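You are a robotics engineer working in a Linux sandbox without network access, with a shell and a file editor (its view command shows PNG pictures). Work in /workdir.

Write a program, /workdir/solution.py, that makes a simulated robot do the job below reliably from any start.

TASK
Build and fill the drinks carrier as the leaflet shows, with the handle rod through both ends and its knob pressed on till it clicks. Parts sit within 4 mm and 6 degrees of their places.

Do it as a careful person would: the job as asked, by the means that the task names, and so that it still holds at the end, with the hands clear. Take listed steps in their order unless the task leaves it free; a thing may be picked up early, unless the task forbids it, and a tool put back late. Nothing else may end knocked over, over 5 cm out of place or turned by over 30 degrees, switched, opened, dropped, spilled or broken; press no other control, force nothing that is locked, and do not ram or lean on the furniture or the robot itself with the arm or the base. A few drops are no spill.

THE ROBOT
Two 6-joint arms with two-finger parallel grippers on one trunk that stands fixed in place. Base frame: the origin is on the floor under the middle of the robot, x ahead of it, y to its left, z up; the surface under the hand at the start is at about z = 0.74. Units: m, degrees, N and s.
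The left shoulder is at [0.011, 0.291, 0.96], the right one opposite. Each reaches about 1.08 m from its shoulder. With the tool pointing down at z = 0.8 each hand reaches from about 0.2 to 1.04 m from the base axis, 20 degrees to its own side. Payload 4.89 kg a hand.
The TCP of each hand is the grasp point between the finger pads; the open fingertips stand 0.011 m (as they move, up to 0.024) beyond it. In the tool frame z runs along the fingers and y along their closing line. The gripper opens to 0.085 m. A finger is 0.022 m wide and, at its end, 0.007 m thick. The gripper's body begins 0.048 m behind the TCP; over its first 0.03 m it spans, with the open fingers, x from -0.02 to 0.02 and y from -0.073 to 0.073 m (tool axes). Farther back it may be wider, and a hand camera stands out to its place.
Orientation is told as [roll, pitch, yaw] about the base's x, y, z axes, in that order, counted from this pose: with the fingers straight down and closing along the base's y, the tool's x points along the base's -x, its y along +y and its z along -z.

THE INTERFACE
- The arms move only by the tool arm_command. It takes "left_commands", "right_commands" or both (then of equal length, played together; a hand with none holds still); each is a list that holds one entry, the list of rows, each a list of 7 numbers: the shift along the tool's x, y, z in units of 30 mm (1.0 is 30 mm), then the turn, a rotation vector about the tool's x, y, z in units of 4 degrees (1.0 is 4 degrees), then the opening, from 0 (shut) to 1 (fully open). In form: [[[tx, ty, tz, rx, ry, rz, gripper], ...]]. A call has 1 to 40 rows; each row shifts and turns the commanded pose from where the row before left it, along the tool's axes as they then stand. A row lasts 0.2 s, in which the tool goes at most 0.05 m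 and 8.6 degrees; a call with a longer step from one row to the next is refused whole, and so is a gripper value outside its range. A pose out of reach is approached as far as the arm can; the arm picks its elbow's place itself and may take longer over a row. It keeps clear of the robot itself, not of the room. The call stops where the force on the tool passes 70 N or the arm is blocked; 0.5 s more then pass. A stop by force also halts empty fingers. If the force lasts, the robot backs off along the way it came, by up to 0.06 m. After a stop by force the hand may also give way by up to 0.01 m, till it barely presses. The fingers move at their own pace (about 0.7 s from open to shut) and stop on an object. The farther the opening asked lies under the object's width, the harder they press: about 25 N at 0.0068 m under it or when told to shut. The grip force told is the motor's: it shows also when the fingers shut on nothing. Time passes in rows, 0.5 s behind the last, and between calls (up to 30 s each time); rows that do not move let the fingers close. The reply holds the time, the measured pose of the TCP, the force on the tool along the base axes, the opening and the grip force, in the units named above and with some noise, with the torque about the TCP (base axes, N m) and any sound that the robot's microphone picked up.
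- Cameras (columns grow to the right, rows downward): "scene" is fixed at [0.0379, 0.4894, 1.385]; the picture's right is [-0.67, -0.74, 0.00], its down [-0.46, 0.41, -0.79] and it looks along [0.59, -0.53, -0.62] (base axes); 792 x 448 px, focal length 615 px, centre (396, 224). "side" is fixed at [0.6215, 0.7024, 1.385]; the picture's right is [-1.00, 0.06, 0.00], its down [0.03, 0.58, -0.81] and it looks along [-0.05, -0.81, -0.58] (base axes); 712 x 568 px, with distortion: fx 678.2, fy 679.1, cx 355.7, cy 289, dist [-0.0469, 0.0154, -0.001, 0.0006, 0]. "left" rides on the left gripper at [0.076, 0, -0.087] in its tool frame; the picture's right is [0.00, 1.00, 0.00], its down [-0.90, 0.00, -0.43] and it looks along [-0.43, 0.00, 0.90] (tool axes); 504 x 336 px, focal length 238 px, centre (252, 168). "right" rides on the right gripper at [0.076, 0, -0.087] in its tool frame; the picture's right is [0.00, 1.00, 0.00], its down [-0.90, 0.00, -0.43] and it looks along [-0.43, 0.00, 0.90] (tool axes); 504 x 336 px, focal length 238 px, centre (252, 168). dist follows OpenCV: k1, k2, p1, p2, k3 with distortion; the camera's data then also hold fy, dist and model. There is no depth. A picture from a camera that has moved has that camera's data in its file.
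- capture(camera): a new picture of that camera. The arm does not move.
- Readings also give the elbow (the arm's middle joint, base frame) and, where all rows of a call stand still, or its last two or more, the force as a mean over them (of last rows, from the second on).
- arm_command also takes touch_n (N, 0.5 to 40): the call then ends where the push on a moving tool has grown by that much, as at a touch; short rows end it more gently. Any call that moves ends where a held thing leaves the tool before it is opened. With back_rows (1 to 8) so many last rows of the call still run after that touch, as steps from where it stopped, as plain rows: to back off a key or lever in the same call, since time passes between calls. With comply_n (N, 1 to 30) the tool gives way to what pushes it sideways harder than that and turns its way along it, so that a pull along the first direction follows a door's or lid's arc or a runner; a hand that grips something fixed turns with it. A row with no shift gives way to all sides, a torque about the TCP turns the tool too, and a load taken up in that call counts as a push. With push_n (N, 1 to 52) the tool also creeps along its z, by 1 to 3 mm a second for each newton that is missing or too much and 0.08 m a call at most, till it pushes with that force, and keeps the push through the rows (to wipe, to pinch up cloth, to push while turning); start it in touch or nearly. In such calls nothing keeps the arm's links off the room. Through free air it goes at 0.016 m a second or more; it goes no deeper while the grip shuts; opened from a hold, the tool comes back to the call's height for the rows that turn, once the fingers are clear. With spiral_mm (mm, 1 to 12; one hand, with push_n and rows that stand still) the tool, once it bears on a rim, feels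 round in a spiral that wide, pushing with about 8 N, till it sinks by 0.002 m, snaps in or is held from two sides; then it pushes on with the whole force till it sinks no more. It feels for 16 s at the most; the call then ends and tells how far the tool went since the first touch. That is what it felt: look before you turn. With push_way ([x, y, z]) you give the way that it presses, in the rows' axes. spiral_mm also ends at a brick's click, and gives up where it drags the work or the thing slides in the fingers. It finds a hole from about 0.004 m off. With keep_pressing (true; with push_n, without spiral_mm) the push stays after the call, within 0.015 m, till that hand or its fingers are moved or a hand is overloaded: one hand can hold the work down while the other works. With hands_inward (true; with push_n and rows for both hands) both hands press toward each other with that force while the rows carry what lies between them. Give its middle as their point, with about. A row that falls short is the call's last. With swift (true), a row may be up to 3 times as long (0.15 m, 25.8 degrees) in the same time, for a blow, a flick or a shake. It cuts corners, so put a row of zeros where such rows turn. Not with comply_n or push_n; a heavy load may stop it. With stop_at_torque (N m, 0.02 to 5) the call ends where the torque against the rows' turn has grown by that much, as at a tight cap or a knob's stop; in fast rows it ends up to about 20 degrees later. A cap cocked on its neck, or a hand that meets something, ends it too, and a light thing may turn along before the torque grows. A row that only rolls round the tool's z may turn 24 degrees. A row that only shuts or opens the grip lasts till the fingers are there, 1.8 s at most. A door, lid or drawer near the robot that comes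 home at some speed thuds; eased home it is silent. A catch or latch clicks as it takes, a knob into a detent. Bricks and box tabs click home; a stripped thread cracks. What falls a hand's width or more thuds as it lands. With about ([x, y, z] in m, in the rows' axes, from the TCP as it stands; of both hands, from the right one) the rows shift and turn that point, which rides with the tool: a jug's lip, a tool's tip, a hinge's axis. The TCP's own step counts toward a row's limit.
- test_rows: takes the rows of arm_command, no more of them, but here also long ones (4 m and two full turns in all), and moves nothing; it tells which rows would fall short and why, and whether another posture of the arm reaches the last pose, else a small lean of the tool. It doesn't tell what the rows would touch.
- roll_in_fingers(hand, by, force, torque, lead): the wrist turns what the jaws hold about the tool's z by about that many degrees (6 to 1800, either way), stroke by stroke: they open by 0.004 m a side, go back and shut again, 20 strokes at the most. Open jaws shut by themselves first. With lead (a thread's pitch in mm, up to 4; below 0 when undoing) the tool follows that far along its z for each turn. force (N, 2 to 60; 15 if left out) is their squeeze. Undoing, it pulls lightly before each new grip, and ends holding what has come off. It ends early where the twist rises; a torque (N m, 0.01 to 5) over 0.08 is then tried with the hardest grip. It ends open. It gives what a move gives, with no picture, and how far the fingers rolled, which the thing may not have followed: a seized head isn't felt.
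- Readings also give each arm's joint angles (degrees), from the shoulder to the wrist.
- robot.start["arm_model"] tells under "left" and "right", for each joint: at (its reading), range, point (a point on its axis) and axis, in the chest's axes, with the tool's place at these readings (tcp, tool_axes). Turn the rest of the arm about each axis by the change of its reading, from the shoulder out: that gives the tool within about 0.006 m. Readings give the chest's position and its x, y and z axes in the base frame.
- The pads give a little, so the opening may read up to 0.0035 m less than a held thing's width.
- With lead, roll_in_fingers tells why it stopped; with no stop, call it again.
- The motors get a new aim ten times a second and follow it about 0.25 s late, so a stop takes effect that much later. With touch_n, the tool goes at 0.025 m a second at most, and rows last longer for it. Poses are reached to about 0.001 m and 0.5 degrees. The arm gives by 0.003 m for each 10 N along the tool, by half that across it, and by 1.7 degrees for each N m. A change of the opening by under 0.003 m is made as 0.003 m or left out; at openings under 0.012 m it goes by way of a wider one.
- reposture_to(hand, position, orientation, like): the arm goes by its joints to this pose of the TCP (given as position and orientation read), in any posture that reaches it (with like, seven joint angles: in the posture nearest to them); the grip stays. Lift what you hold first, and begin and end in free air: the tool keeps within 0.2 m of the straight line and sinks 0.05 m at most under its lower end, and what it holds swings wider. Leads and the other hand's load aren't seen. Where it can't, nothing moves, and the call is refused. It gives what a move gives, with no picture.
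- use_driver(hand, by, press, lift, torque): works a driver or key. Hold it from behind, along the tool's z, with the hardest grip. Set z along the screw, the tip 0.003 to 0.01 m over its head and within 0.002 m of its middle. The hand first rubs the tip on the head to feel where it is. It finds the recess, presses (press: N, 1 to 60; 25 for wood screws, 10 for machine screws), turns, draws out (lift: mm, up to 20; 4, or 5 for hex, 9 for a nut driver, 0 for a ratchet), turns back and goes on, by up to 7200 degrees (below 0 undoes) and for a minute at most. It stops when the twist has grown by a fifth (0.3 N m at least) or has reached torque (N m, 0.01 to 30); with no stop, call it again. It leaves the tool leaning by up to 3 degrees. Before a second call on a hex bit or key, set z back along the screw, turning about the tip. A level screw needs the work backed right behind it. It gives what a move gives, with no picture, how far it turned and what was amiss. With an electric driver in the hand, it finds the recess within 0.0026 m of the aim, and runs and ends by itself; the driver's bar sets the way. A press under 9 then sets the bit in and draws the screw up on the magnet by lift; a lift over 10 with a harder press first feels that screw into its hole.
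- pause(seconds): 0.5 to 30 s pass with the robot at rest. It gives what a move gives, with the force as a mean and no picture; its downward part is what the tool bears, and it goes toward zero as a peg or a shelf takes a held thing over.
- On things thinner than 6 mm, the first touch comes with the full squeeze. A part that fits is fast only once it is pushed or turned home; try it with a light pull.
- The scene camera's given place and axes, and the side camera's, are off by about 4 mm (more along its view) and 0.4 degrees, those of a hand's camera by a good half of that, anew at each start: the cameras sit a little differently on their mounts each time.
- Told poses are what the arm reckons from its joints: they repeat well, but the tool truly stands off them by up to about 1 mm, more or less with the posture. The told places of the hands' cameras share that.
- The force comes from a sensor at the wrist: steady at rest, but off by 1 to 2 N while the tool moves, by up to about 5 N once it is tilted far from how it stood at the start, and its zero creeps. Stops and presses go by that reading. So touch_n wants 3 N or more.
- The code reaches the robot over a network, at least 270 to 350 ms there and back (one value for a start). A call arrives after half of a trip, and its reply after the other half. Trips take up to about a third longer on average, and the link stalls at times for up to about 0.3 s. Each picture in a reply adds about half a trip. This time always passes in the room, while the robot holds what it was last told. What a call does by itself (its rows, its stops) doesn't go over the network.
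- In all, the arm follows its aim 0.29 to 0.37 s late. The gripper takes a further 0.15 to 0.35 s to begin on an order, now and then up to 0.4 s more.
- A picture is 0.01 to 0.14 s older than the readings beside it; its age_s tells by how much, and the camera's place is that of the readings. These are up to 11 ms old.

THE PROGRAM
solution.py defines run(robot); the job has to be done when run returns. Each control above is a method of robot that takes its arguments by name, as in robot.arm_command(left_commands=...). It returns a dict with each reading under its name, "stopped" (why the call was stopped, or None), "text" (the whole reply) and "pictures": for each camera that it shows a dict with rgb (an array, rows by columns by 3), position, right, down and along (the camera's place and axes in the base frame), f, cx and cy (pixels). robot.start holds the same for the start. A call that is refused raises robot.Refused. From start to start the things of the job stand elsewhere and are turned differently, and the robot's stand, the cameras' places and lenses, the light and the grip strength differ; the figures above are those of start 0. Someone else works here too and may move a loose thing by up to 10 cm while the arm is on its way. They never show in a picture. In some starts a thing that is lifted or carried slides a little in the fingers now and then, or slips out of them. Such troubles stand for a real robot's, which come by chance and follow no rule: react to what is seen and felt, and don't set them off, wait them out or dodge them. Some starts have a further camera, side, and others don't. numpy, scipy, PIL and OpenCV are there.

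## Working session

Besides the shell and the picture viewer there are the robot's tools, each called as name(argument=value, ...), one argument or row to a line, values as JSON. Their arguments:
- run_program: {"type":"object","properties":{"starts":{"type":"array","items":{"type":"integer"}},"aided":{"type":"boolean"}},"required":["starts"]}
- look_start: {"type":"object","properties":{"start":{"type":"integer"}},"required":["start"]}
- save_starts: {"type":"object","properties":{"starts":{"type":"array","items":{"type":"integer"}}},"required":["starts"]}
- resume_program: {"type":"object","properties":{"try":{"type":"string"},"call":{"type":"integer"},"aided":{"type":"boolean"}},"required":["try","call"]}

Start 0 reads:
time: 0.0
left_position: [0.5534, 0.0862, 1.1143]
left_orientation: [0.0, 0.1, -0.2]
left_ft_force: [0.0, 0.0, 0.0]
left_wrist_torque: [0.0, 0.0, 0.0]
left_finger_gap: 0.0851
left_gripper_force: 0.0
left_joint angles: [21.1, 12.1, 0.0, 80.7, 92.7, 90.0, 20.9]
left_elbow: [0.141, 0.3811, 1.3759]
right_position: [0.6129, -0.4119, 1.0249]
right_orientation: [0.0, 0.0, 0.0]
right_ft_force: [0.0, 0.0, 0.0]
right_wrist_torque: [0.0, 0.0, 0.0]
right_finger_gap: 0.0851
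right_gripper_force: 0.1
right_joint angles: [-13.2, 8.3, 0.0, 98.5, 106.8, 90.0, -13.2]
right_elbow: [0.1208, -0.427, 1.381]
chest position: [-0.0001, -0.0001, 0.9598]
chest axes: [[1.0, 0.0, 0.0], [0.0, 1.0, 0.0], [0.0, 0.0, 1.0]]
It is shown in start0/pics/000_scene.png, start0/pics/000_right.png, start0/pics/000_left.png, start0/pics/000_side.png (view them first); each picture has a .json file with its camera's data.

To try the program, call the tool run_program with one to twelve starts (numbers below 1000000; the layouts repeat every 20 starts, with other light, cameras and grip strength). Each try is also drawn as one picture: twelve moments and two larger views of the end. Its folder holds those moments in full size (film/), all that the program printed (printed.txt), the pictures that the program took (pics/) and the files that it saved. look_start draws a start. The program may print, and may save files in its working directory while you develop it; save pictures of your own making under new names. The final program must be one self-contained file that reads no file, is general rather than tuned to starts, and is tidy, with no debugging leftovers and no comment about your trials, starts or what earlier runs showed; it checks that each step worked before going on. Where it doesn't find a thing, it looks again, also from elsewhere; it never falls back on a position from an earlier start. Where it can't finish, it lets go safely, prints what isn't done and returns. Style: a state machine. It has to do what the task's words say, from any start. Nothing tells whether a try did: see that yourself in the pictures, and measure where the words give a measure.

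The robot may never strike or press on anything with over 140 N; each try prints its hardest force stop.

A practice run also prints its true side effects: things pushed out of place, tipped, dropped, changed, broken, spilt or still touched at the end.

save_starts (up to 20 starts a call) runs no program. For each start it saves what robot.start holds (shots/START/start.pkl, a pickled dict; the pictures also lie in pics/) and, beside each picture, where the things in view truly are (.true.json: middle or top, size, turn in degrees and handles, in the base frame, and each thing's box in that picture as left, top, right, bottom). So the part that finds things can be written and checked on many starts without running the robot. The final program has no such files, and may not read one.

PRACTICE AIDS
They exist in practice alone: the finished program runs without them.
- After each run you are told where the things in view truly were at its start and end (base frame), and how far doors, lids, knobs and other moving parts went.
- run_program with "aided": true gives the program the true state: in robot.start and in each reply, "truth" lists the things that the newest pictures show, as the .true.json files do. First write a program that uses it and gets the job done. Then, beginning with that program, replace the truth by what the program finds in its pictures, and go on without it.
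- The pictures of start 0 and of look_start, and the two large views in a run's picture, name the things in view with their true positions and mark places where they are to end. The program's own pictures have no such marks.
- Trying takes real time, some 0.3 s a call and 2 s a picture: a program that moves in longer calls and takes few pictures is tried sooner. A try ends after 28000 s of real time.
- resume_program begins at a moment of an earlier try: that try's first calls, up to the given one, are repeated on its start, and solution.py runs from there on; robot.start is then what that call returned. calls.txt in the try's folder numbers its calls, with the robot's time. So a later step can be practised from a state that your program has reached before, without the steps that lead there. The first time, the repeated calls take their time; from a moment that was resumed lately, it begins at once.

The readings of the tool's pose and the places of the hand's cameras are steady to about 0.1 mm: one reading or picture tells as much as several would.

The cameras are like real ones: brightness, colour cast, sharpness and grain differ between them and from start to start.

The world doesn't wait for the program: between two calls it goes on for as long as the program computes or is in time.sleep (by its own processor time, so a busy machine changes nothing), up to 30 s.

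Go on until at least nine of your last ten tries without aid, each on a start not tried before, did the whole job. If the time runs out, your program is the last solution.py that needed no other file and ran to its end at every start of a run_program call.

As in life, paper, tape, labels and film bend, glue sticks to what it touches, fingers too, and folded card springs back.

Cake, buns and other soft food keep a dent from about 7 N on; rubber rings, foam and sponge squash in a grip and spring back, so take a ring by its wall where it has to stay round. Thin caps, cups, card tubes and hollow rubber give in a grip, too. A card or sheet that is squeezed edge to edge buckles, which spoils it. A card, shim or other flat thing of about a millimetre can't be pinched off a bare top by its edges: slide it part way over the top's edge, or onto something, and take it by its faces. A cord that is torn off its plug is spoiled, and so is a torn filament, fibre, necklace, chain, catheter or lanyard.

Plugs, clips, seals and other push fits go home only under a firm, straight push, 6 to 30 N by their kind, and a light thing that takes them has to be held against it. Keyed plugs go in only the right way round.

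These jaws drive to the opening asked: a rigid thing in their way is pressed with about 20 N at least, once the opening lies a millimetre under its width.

```bash
cd /workdir; ls -laR . | head -100; nproc; free -g; python3 -V
```

```text
.:
total 16
drwxr-xr-x  4 agent agent 4096 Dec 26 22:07 .
drwxr-xr-x 22 root  root  4096 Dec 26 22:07 ..
drwxr-xr-x  2 agent agent 4096 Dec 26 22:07 pics
drwxr-xr-x  3 agent agent 4096 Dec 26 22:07 start0

./pics:
total 8
drwxr-xr-x 2 agent agent 4096 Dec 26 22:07 .
drwxr-xr-x 4 agent agent 4096 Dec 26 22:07 ..

./start0:
total 12
drwxr-xr-x 3 agent agent 4096 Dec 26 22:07 .
drwxr-xr-x 4 agent agent 4096 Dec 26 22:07 ..
drwxr-xr-x 2 agent agent 4096 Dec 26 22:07 pics

./start0/pics:
total 1556
drwxr-xr-x 2 agent agent   4096 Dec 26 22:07 .
drwxr-xr-x 3 agent agent   4096 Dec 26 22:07 ..
-rw-r--r-- 1 agent agent    194 Jan  1  1970 000_left.json
-rw-r--r-- 1 agent agent 236171 Jan  1  1970 000_left.png
-rw-r--r-- 1 agent agent    190 Jan  1  1970 000_right.json
-rw-r--r-- 1 agent agent 218027 Jan  1  1970 000_right.png
-rw-r--r-- 1 agent agent    196 Jan  1  1970 000_scene.json
-rw-r--r-- 1 agent agent 549019 Jan  1  1970 000_scene.png
-rw-r--r-- 1 agent agent    273 Jan  1  1970 000_side.json
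-rw-r--r-- 1 agent agent 555933 Jan  1  1970 000_side.png
2
               total        used        free      shared  buff/cache   available
Mem:               3           0           3           0           0           3
Swap:              0           0           0
Python 3.13.15
```

View /workdir/start0/pics/000_scene.png

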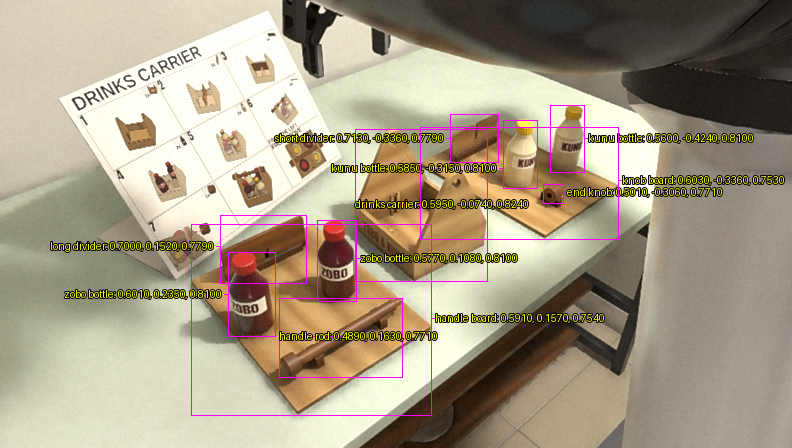

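View /workdir/start0/pics/000_side.png

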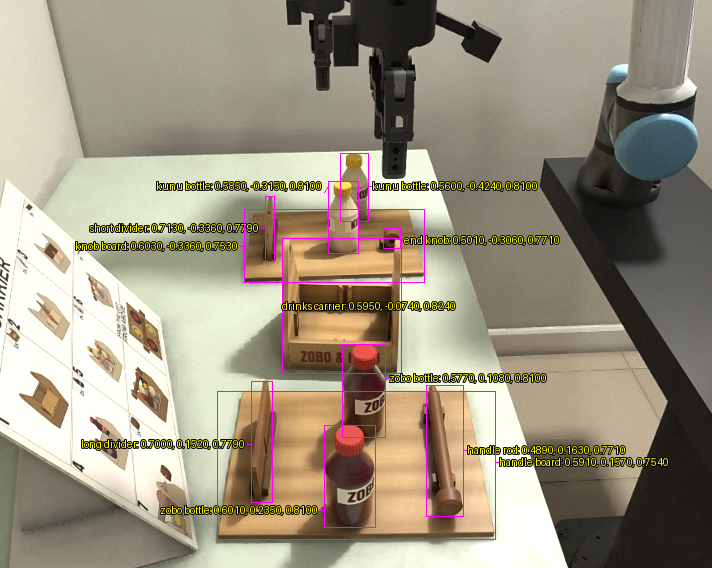

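View /workdir/start0/pics/000_left.png

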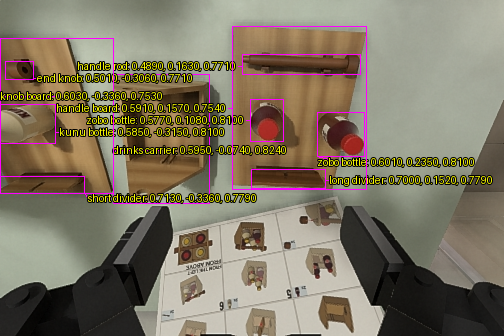

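View /workdir/start0/pics/000_right.png

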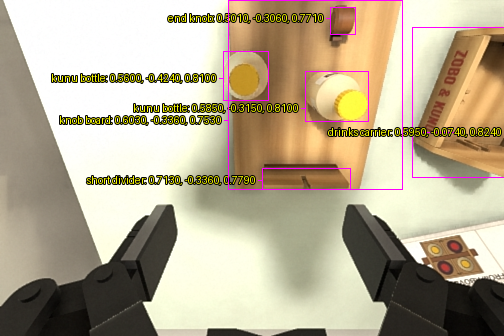

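save_starts(
  starts=[0,1,2,3,4,5,6,7,8,9,10,11,12,13,14,15,16,17,18,19],
)

```text
shots/0: start.pkl, pics/000_scene.true.json, pics/000_right.true.json, pics/000_left.true.json, pics/000_side.true.json
shots/1: start.pkl, pics/000_scene.true.json, pics/000_right.true.json, pics/000_left.true.json, pics/000_side.true.json
shots/2: start.pkl, pics/000_scene.true.json, pics/000_right.true.json, pics/000_left.true.json, pics/000_side.true.json
shots/3: start.pkl, pics/000_scene.true.json, pics/000_right.true.json, pics/000_left.true.json, pics/000_side.true.json
shots/4: start.pkl, pics/000_scene.true.json, pics/000_right.true.json, pics/000_left.true.json, pics/000_side.true.json
shots/5: start.pkl, pics/000_scene.true.json, pics/000_right.true.json, pics/000_left.true.json, pics/000_side.true.json
shots/6: start.pkl, pics/000_scene.true.json, pics/000_right.true.json, pics/000_left.true.json, pics/000_side.true.json
shots/7: start.pkl, pics/000_scene.true.json, pics/000_right.true.json, pics/000_left.true.json, pics/000_side.true.json
shots/8: start.pkl, pics/000_scene.true.json, pics/000_right.true.json, pics/000_left.true.json, pics/000_side.true.json
shots/9: start.pkl, pics/000_scene.true.json, pics/000_right.true.json, pics/000_left.true.json, pics/000_side.true.json
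shots/10: start.pkl, pics/000_scene.true.json, pics/000_right.true.json, pics/000_left.true.json, pics/000_side.true.json
shots/11: start.pkl, pics/000_scene.true.json, pics/000_right.true.json, pics/000_left.true.json, pics/000_side.true.json
shots/12: start.pkl, pics/000_scene.true.json, pics/000_right.true.json, pics/000_left.true.json, pics/000_side.true.json
shots/13: start.pkl, pics/000_scene.true.json, pics/000_right.true.json, pics/000_left.true.json, pics/000_side.true.json
shots/14: start.pkl, pics/000_scene.true.json, pics/000_right.true.json, pics/000_left.true.json, pics/000_side.true.json
shots/15: start.pkl, pics/000_scene.true.json, pics/000_right.true.json, pics/000_left.true.json, pics/000_side.true.json
shots/16: start.pkl, pics/000_scene.true.json, pics/000_right.true.json, pics/000_left.true.json, pics/000_side.true.json
shots/17: start.pkl, pics/000_scene.true.json, pics/000_right.true.json, pics/000_left.true.json, pics/000_side.true.json
shots/18: start.pkl, pics/000_scene.true.json, pics/000_right.true.json, pics/000_left.true.json, pics/000_side.true.json
shots/19: start.pkl, pics/000_scene.true.json, pics/000_right.true.json, pics/000_left.true.json, pics/000_side.true.json
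```

```bash
cd /workdir; cat start0/pics/*.json; python3 -c "import cv2, scipy, numpy, PIL; print(cv2.__version__, scipy.__version__, numpy.__version__, PIL.__version__)"; pip list 2>/dev/null
```

```text
{"position": [0.4786, 0.0865, 1.2018], "right": [0.001, 1.0, 0.0011], "down": [0.9034, -0.0014, 0.4287], "along": [0.4287, 0.0005, -0.9034], "f": 238.0, "cx": 252.0, "cy": 168.0, "age_s": 0.027}{"position": [0.5374, -0.4116, 1.1114], "right": [-0.002, 1.0, 0.0005], "down": [0.9028, 0.0016, 0.43], "along": [0.43, 0.0013, -0.9028], "f": 238.0, "cx": 252.0, "cy": 168.0, "age_s": 0.05}{"position": [0.0379, 0.4894, 1.385], "right": [-0.667, -0.745, 0.0], "down": [-0.4584, 0.4104, -0.7884], "along": [0.5873, -0.5259, -0.6152], "f": 615.4, "cx": 396.0, "cy": 224.0, "age_s": 0.052}{"position": [0.6215, 0.7024, 1.385], "right": [-0.9982, 0.0601, 0.0], "down": [0.0349, 0.5798, -0.814], "along": [-0.049, -0.8125, -0.5809], "f": 678.2, "cx": 355.7, "cy": 289.0, "fy": 679.1, "dist": [-0.0469, 0.0154, -0.001, 0.0006, 0], "model": "radial", "age_s": 0.063}4.12.0 1.16.1 2.3.5 12.3.0
```

```bash
cd /workdir; ls shots/0/pics; for c in scene side left right; do echo $c; cat shots/0/pics/000_$c.true.json; echo; done; python3 -c "
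import pickle
d=pickle.load(open('shots/0/start.pkl','rb'))
for k,v in d.items():
    if k=='pictures':
        for c,p in v.items(): print(c,{a:(b if a!='rgb' else b.shape) for a,b in p.items()})
    else: print(k,repr(v))
"
```

```text
000_left.json
000_left.png
000_left.true.json
000_right.json
000_right.png
000_right.true.json
000_scene.json
000_scene.png
000_scene.true.json
000_side.json
000_side.png
000_side.true.json
scene
{"time_s": 0.0, "things": [{"name": "drinks carrier", "centre": [0.595, -0.074, 0.824], "size": [0.158, 0.146, 0.169], "yaw": 175.0, "tilt": 0, "foot_top_z": [0.74, 0.909], "box": [355, 129, 487, 281]}, {"name": "short divider", "centre": [0.713, -0.336, 0.779], "size": [0.128, 0.006, 0.06], "yaw": -90.0, "tilt": 0, "foot_top_z": [0.749, 0.809], "box": [450, 114, 498, 162]}, {"name": "long divider", "centre": [0.7, 0.152, 0.779], "size": [0.14, 0.006, 0.06], "yaw": -93.0, "tilt": 0, "foot_top_z": [0.749, 0.809], "box": [220, 215, 306, 283]}, {"name": "zobo bottle", "centre": [0.601, 0.235, 0.81], "size": [0.052, 0.052, 0.122], "yaw": 38.0, "tilt": 0, "foot_top_z": [0.749, 0.87], "box": [228, 252, 275, 336]}, {"name": "zobo bottle", "centre": [0.577, 0.108, 0.81], "size": [0.052, 0.052, 0.122], "yaw": -137.0, "tilt": 0, "foot_top_z": [0.749, 0.87], "box": [317, 220, 356, 301]}, {"name": "kunu bottle", "centre": [0.585, -0.315, 0.81], "size": [0.052, 0.052, 0.122], "yaw": 76.0, "tilt": 0, "foot_top_z": [0.749, 0.87], "box": [503, 120, 537, 188]}, {"name": "kunu bottle", "centre": [0.56, -0.424, 0.81], "size": [0.052, 0.052, 0.122], "yaw": 57.0, "tilt": 0, "foot_top_z": [0.749, 0.87], "box": [550, 105, 584, 172]}, {"name": "handle rod", "centre": [0.489, 0.163, 0.771], "size": [0.028, 0.028, 0.19], "yaw": -3.0, "tilt": 90, "foot_top_z": [0.755, 0.787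], "box": [279, 298, 402, 377]}, {"name": "end knob", "centre": [0.501, -0.306, 0.771], "size": [0.028, 0.028, 0.022], "yaw": 0.0, "tilt": 90, "foot_top_z": [0.755, 0.787], "box": [543, 184, 563, 203]}, {"name": "knob board", "centre": [0.603, -0.336, 0.753], "size": [0.22, 0.3, 0.025], "yaw": -90.0, "tilt": 0, "foot_top_z": [0.74, 0.765], "box": [420, 127, 618, 239]}, {"name": "handle board", "centre": [0.591, 0.157, 0.754], "size": [0.22, 0.3, 0.028], "yaw": -93.0, "tilt": 0, "foot_top_z": [0.74, 0.768], "box": [191, 224, 431, 415]}]}
side
{"time_s": 0.0, "things": [{"name": "drinks carrier", "centre": [0.595, -0.074, 0.824], "size": [0.158, 0.146, 0.169], "yaw": 175.0, "tilt": 0, "foot_top_z": [0.74, 0.909], "box": [282, 238, 401, 373]}, {"name": "short divider", "centre": [0.713, -0.336, 0.779], "size": [0.128, 0.006, 0.06], "yaw": -90.0, "tilt": 0, "foot_top_z": [0.749, 0.809], "box": [265, 196, 274, 261]}, {"name": "long divider", "centre": [0.7, 0.152, 0.779], "size": [0.14, 0.006, 0.06], "yaw": -93.0, "tilt": 0, "foot_top_z": [0.749, 0.809], "box": [251, 381, 272, 502]}, {"name": "zobo bottle", "centre": [0.601, 0.235, 0.81], "size": [0.052, 0.052, 0.122], "yaw": 38.0, "tilt": 0, "foot_top_z": [0.749, 0.87], "box": [324, 425, 375, 527]}, {"name": "zobo bottle", "centre": [0.577, 0.108, 0.81], "size": [0.052, 0.052, 0.122], "yaw": -137.0, "tilt": 0, "foot_top_z": [0.749, 0.87], "box": [342, 344, 385, 437]}, {"name": "kunu bottle", "centre": [0.585, -0.315, 0.81], "size": [0.052, 0.052, 0.122], "yaw": 76.0, "tilt": 0, "foot_top_z": [0.749, 0.87], "box": [328, 181, 358, 253]}, {"name": "kunu bottle", "centre": [0.56, -0.424, 0.81], "size": [0.052, 0.052, 0.122], "yaw": 57.0, "tilt": 0, "foot_top_z": [0.749, 0.87], "box": [340, 153, 368, 221]}, {"name": "handle rod",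 "centre": [0.489, 0.163, 0.771], "size": [0.028, 0.028, 0.19], "yaw": -3.0, "tilt": 90, "foot_top_z": [0.755, 0.787], "box": [426, 385, 463, 516]}, {"name": "end knob", "centre": [0.501, -0.306, 0.771], "size": [0.028, 0.028, 0.022], "yaw": 0.0, "tilt": 90, "foot_top_z": [0.755, 0.787], "box": [383, 228, 400, 248]}, {"name": "knob board", "centre": [0.603, -0.336, 0.753], "size": [0.22, 0.3, 0.025], "yaw": -90.0, "tilt": 0, "foot_top_z": [0.74, 0.765], "box": [244, 209, 424, 282]}, {"name": "handle board", "centre": [0.591, 0.157, 0.754], "size": [0.22, 0.3, 0.028], "yaw": -93.0, "tilt": 0, "foot_top_z": [0.74, 0.768], "box": [217, 391, 495, 539]}]}
left
{"time_s": 0.0, "things": [{"name": "drinks carrier", "centre": [0.595, -0.074, 0.824], "size": [0.158, 0.146, 0.169], "yaw": 175.0, "tilt": 0, "foot_top_z": [0.74, 0.909], "box": [113, 74, 209, 203]}, {"name": "short divider", "centre": [0.713, -0.336, 0.779], "size": [0.128, 0.006, 0.06], "yaw": -90.0, "tilt": 0, "foot_top_z": [0.749, 0.809], "box": [0, 176, 84, 193]}, {"name": "long divider", "centre": [0.7, 0.152, 0.779], "size": [0.14, 0.006, 0.06], "yaw": -93.0, "tilt": 0, "foot_top_z": [0.749, 0.809], "box": [251, 169, 325, 188]}, {"name": "zobo bottle", "centre": [0.601, 0.235, 0.81], "size": [0.052, 0.052, 0.122], "yaw": 38.0, "tilt": 0, "foot_top_z": [0.749, 0.87], "box": [317, 112, 364, 156]}, {"name": "zobo bottle", "centre": [0.577, 0.108, 0.81], "size": [0.052, 0.052, 0.122], "yaw": -137.0, "tilt": 0, "foot_top_z": [0.749, 0.87], "box": [250, 99, 283, 141]}, {"name": "kunu bottle", "centre": [0.585, -0.315, 0.81], "size": [0.052, 0.052, 0.122], "yaw": 76.0, "tilt": 0, "foot_top_z": [0.749, 0.87], "box": [0, 104, 55, 143]}, {"name": "kunu bottle", "centre": [0.56, -0.424, 0.81], "size": [0.052, 0.052, 0.122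], "yaw": 57.0, "tilt": 0, "foot_top_z": [0.749, 0.87]}, {"name": "handle rod", "centre": [0.489, 0.163, 0.771], "size": [0.028, 0.028, 0.19], "yaw": -3.0, "tilt": 90, "foot_top_z": [0.755, 0.787], "box": [242, 54, 360, 74]}, {"name": "end knob", "centre": [0.501, -0.306, 0.771], "size": [0.028, 0.028, 0.022], "yaw": 0.0, "tilt": 90, "foot_top_z": [0.755, 0.787], "box": [5, 61, 33, 79]}, {"name": "knob board", "centre": [0.603, -0.336, 0.753], "size": [0.22, 0.3, 0.025], "yaw": -90.0, "tilt": 0, "foot_top_z": [0.74, 0.765], "box": [0, 38, 113, 193]}, {"name": "handle board", "centre": [0.591, 0.157, 0.754], "size": [0.22, 0.3, 0.028], "yaw": -93.0, "tilt": 0, "foot_top_z": [0.74, 0.768], "box": [232, 26, 366, 189]}]}
right
{"time_s": 0.0, "things": [{"name": "drinks carrier", "centre": [0.595, -0.074, 0.824], "size": [0.158, 0.146, 0.169], "yaw": 175.0, "tilt": 0, "foot_top_z": [0.74, 0.909], "box": [412, 27, 504, 177]}, {"name": "short divider", "centre": [0.713, -0.336, 0.779], "size": [0.128, 0.006, 0.06], "yaw": -90.0, "tilt": 0, "foot_top_z": [0.749, 0.809], "box": [262, 168, 350, 189]}, {"name": "long divider", "centre": [0.7, 0.152, 0.779], "size": [0.14, 0.006, 0.06], "yaw": -93.0, "tilt": 0, "foot_top_z": [0.749, 0.809]}, {"name": "zobo bottle", "centre": [0.601, 0.235, 0.81], "size": [0.052, 0.052, 0.122], "yaw": 38.0, "tilt": 0, "foot_top_z": [0.749, 0.87]}, {"name": "zobo bottle", "centre": [0.577, 0.108, 0.81], "size": [0.052, 0.052, 0.122], "yaw": -137.0, "tilt": 0, "foot_top_z": [0.749, 0.87]}, {"name": "kunu bottle", "centre": [0.585, -0.315, 0.81], "size": [0.052, 0.052, 0.122], "yaw": 76.0, "tilt": 0, "foot_top_z": [0.749, 0.87], "box": [305, 71, 368, 121]}, {"name": "kunu bottle", "centre": [0.56, -0.424, 0.81], "size": [0.052, 0.052, 0.122], "yaw": 57.0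, "tilt": 0, "foot_top_z": [0.749, 0.87], "box": [223, 51, 268, 100]}, {"name": "handle rod", "centre": [0.489, 0.163, 0.771], "size": [0.028, 0.028, 0.19], "yaw": -3.0, "tilt": 90, "foot_top_z": [0.755, 0.787]}, {"name": "end knob", "centre": [0.501, -0.306, 0.771], "size": [0.028, 0.028, 0.022], "yaw": 0.0, "tilt": 90, "foot_top_z": [0.755, 0.787], "box": [330, 7, 355, 34]}, {"name": "knob board", "centre": [0.603, -0.336, 0.753], "size": [0.22, 0.3, 0.025], "yaw": -90.0, "tilt": 0, "foot_top_z": [0.74, 0.765], "box": [228, 0, 402, 189]}, {"name": "handle board", "centre": [0.591, 0.157, 0.754], "size": [0.22, 0.3, 0.028], "yaw": -93.0, "tilt": 0, "foot_top_z": [0.74, 0.768]}]}
stopped None
text 'time: 0.0\nleft_position: [0.5534, 0.0862, 1.1143]\nleft_orientation: [0.0, 0.1, -0.2]\nleft_ft_force: [0.0, 0.0, 0.0]\nleft_wrist_torque: [0.0, 0.0, 0.0]\nleft_finger_gap: 0.0851\nleft_gripper_force: 0.0\nleft_joint angles: [21.1, 12.1, 0.0, 80.7, 92.7, 90.0, 20.9]\nleft_elbow: [0.141, 0.3811, 1.3759]\nright_position: [0.6129, -0.4119, 1.0249]\nright_orientation: [0.0, 0.0, 0.0]\nright_ft_force: [0.0, 0.0, 0.0]\nright_wrist_torque: [0.0, 0.0, 0.0]\nright_finger_gap: 0.0851\nright_gripper_force: 0.1\nright_joint angles: [-13.2, 8.3, 0.0, 98.5, 106.8, 90.0, -13.2]\nright_elbow: [0.1208, -0.427, 1.381]\nchest position: [-0.0001, -0.0001, 0.9598]\nchest axes: [[1.0, 0.0, 0.0], [0.0, 1.0, 0.0], [0.0, 0.0, 1.0]]'
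time 0.0
left_position [0.5534, 0.0862, 1.1143]
left_orientation [0.0, 0.1, -0.2]
left_ft_force [0.0, 0.0, 0.0]
left_wrist_torque [0.0, 0.0, 0.0]
left_finger_gap 0.0851
left_gripper_force 0.0
left_joint angles [21.1, 12.1, 0.0, 80.7, 92.7, 90.0, 20.9]
left_elbow [0.141, 0.3811, 1.3759]
right_position [0.6129, -0.4119, 1.0249]
right_orientation [0.0, 0.0, 0.0]
right_ft_force [0.0, 0.0, 0.0]
right_wrist_torque [0.0, 0.0, 0.0]
right_finger_gap 0.0851
right_gripper_force 0.1
right_joint angles [-13.2, 8.3, 0.0, 98.5, 106.8, 90.0, -13.2]
right_elbow [0.1208, -0.427, 1.381]
chest position [-0.0001, -0.0001, 0.9598]
chest axes [[1.0, 0.0, 0.0], [0.0, 1.0, 0.0], [0.0, 0.0, 1.0]]
scene {'position': array([0.0379, 0.4894, 1.385 ]), 'right': array([-0.667, -0.745,  0.   ]), 'down': array([-0.4584,  0.4104, -0.7884]), 'along': array([ 0.5873, -0.5259, -0.6152]), 'f': 615.4, 'cx': 396.0, 'cy': 224.0, 'age_s': 0.052, 'rgb': (448, 792, 3)}
right {'position': array([ 0.5374, -0.4116,  1.1114]), 'right': array([-2.e-03,  1.e+00,  5.e-04]), 'down': array([0.9028, 0.0016, 0.43  ]), 'along': array([ 0.43  ,  0.0013, -0.9028]), 'f': 238.0, 'cx': 252.0, 'cy': 168.0, 'age_s': 0.05, 'rgb': (336, 504, 3)}
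left {'position': array([0.4786, 0.0865, 1.2018]), 'right': array([0.001 , 1.    , 0.0011]), 'down': array([ 0.9034, -0.0014,  0.4287]), 'along': array([ 4.287e-01,  5.000e-04, -9.034e-01]), 'f': 238.0, 'cx': 252.0, 'cy': 168.0, 'age_s': 0.027, 'rgb': (336, 504, 3)}
side {'position': array([0.6215, 0.7024, 1.385 ]), 'right': array([-0.9982,  0.0601,  0.    ]), 'down': array([ 0.0349,  0.5798, -0.814 ]), 'along': array([-0.049 , -0.8125, -0.5809]), 'f': 678.2, 'cx': 355.7, 'cy': 289.0, 'fy': 679.1, 'dist': array([-0.0469,  0.0154, -0.001 ,  0.0006,  0.    ]), 'model': 'radial', 'age_s': 0.063, 'rgb': (568, 712, 3)}
arm_model {'left': {'at': [21.06, 12.11, 0.0, 80.65, 92.66, 90.0, 20.91], 'range': [[-170.0, 170.0], [-95.0, 112.0], [0.0, 0.0], [2.0, 164.0], [-66.0, 273.0], [-170.0, 170.0], [-175.0, 175.0]], 'point': [[0.06, 0.42, 0.0], [0.0104, 0.2912, 0.0], [0.0104, 0.2912, 0.0], [0.1407, 0.3814, 0.4155], [0.5061, 0.2407, 0.3966], [0.4605, 0.1222, 0.3966], [0.5536, 0.0863, 0.2964]], 'axis': [[0.0, 0.0, -1.0], [0.3594, 0.9332, 0.0], [0.0, 0.0, 0.0], [0.3594, 0.9332, 0.0], [-0.3594, -0.9332, 0.0], [0.9332, -0.3594, -0.0018], [0.0017, -0.0006, 1.0]], 'slides': [False, False, False, False, False, False, False], 'tcp': [0.5534, 0.0864, 0.1544], 'tool_axes': [[-1.0, 0.0027, 0.0017], [0.0027, 1.0, 0.0006], [-0.0017, 0.0006, -1.0]]}, 'right': {'at': [-13.18, 8.3, 0.0, 98.53, 106.81, 90.0, -13.18], 'range': [[-170.0, 170.0], [-95.0, 112.0], [0.0, 0.0], [2.0, 164.0], [-66.0, 273.0], [-170.0, 170.0], [-175.0, 175.0]], 'point': [[0.06, -0.42, 0.0], [0.0915, -0.2856, 0.0], [0.0915, -0.2856, 0.0], [0.1214, -0.4272, 0.4205], [0.4867, -0.5127, 0.307], [0.5156, -0.3891, 0.3071], [0.613, -0.4119, 0.207]], 'axis': [[0.0, 0.0, 1.0], [0.228, 0.9737, 0.0], [0.0, 0.0, 0.0], [0.228, 0.9737, 0.0],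 [-0.228, -0.9737, 0.0], [-0.9737, 0.228, 0.0004], [-0.0004, 0.0001, -1.0]], 'slides': [False, False, False, False, False, False, False], 'tcp': [0.6129, -0.4118, 0.065], 'tool_axes': [[-1.0, -0.0001, 0.0004], [-0.0001, 1.0, 0.0001], [-0.0004, 0.0001, -1.0]]}}
```

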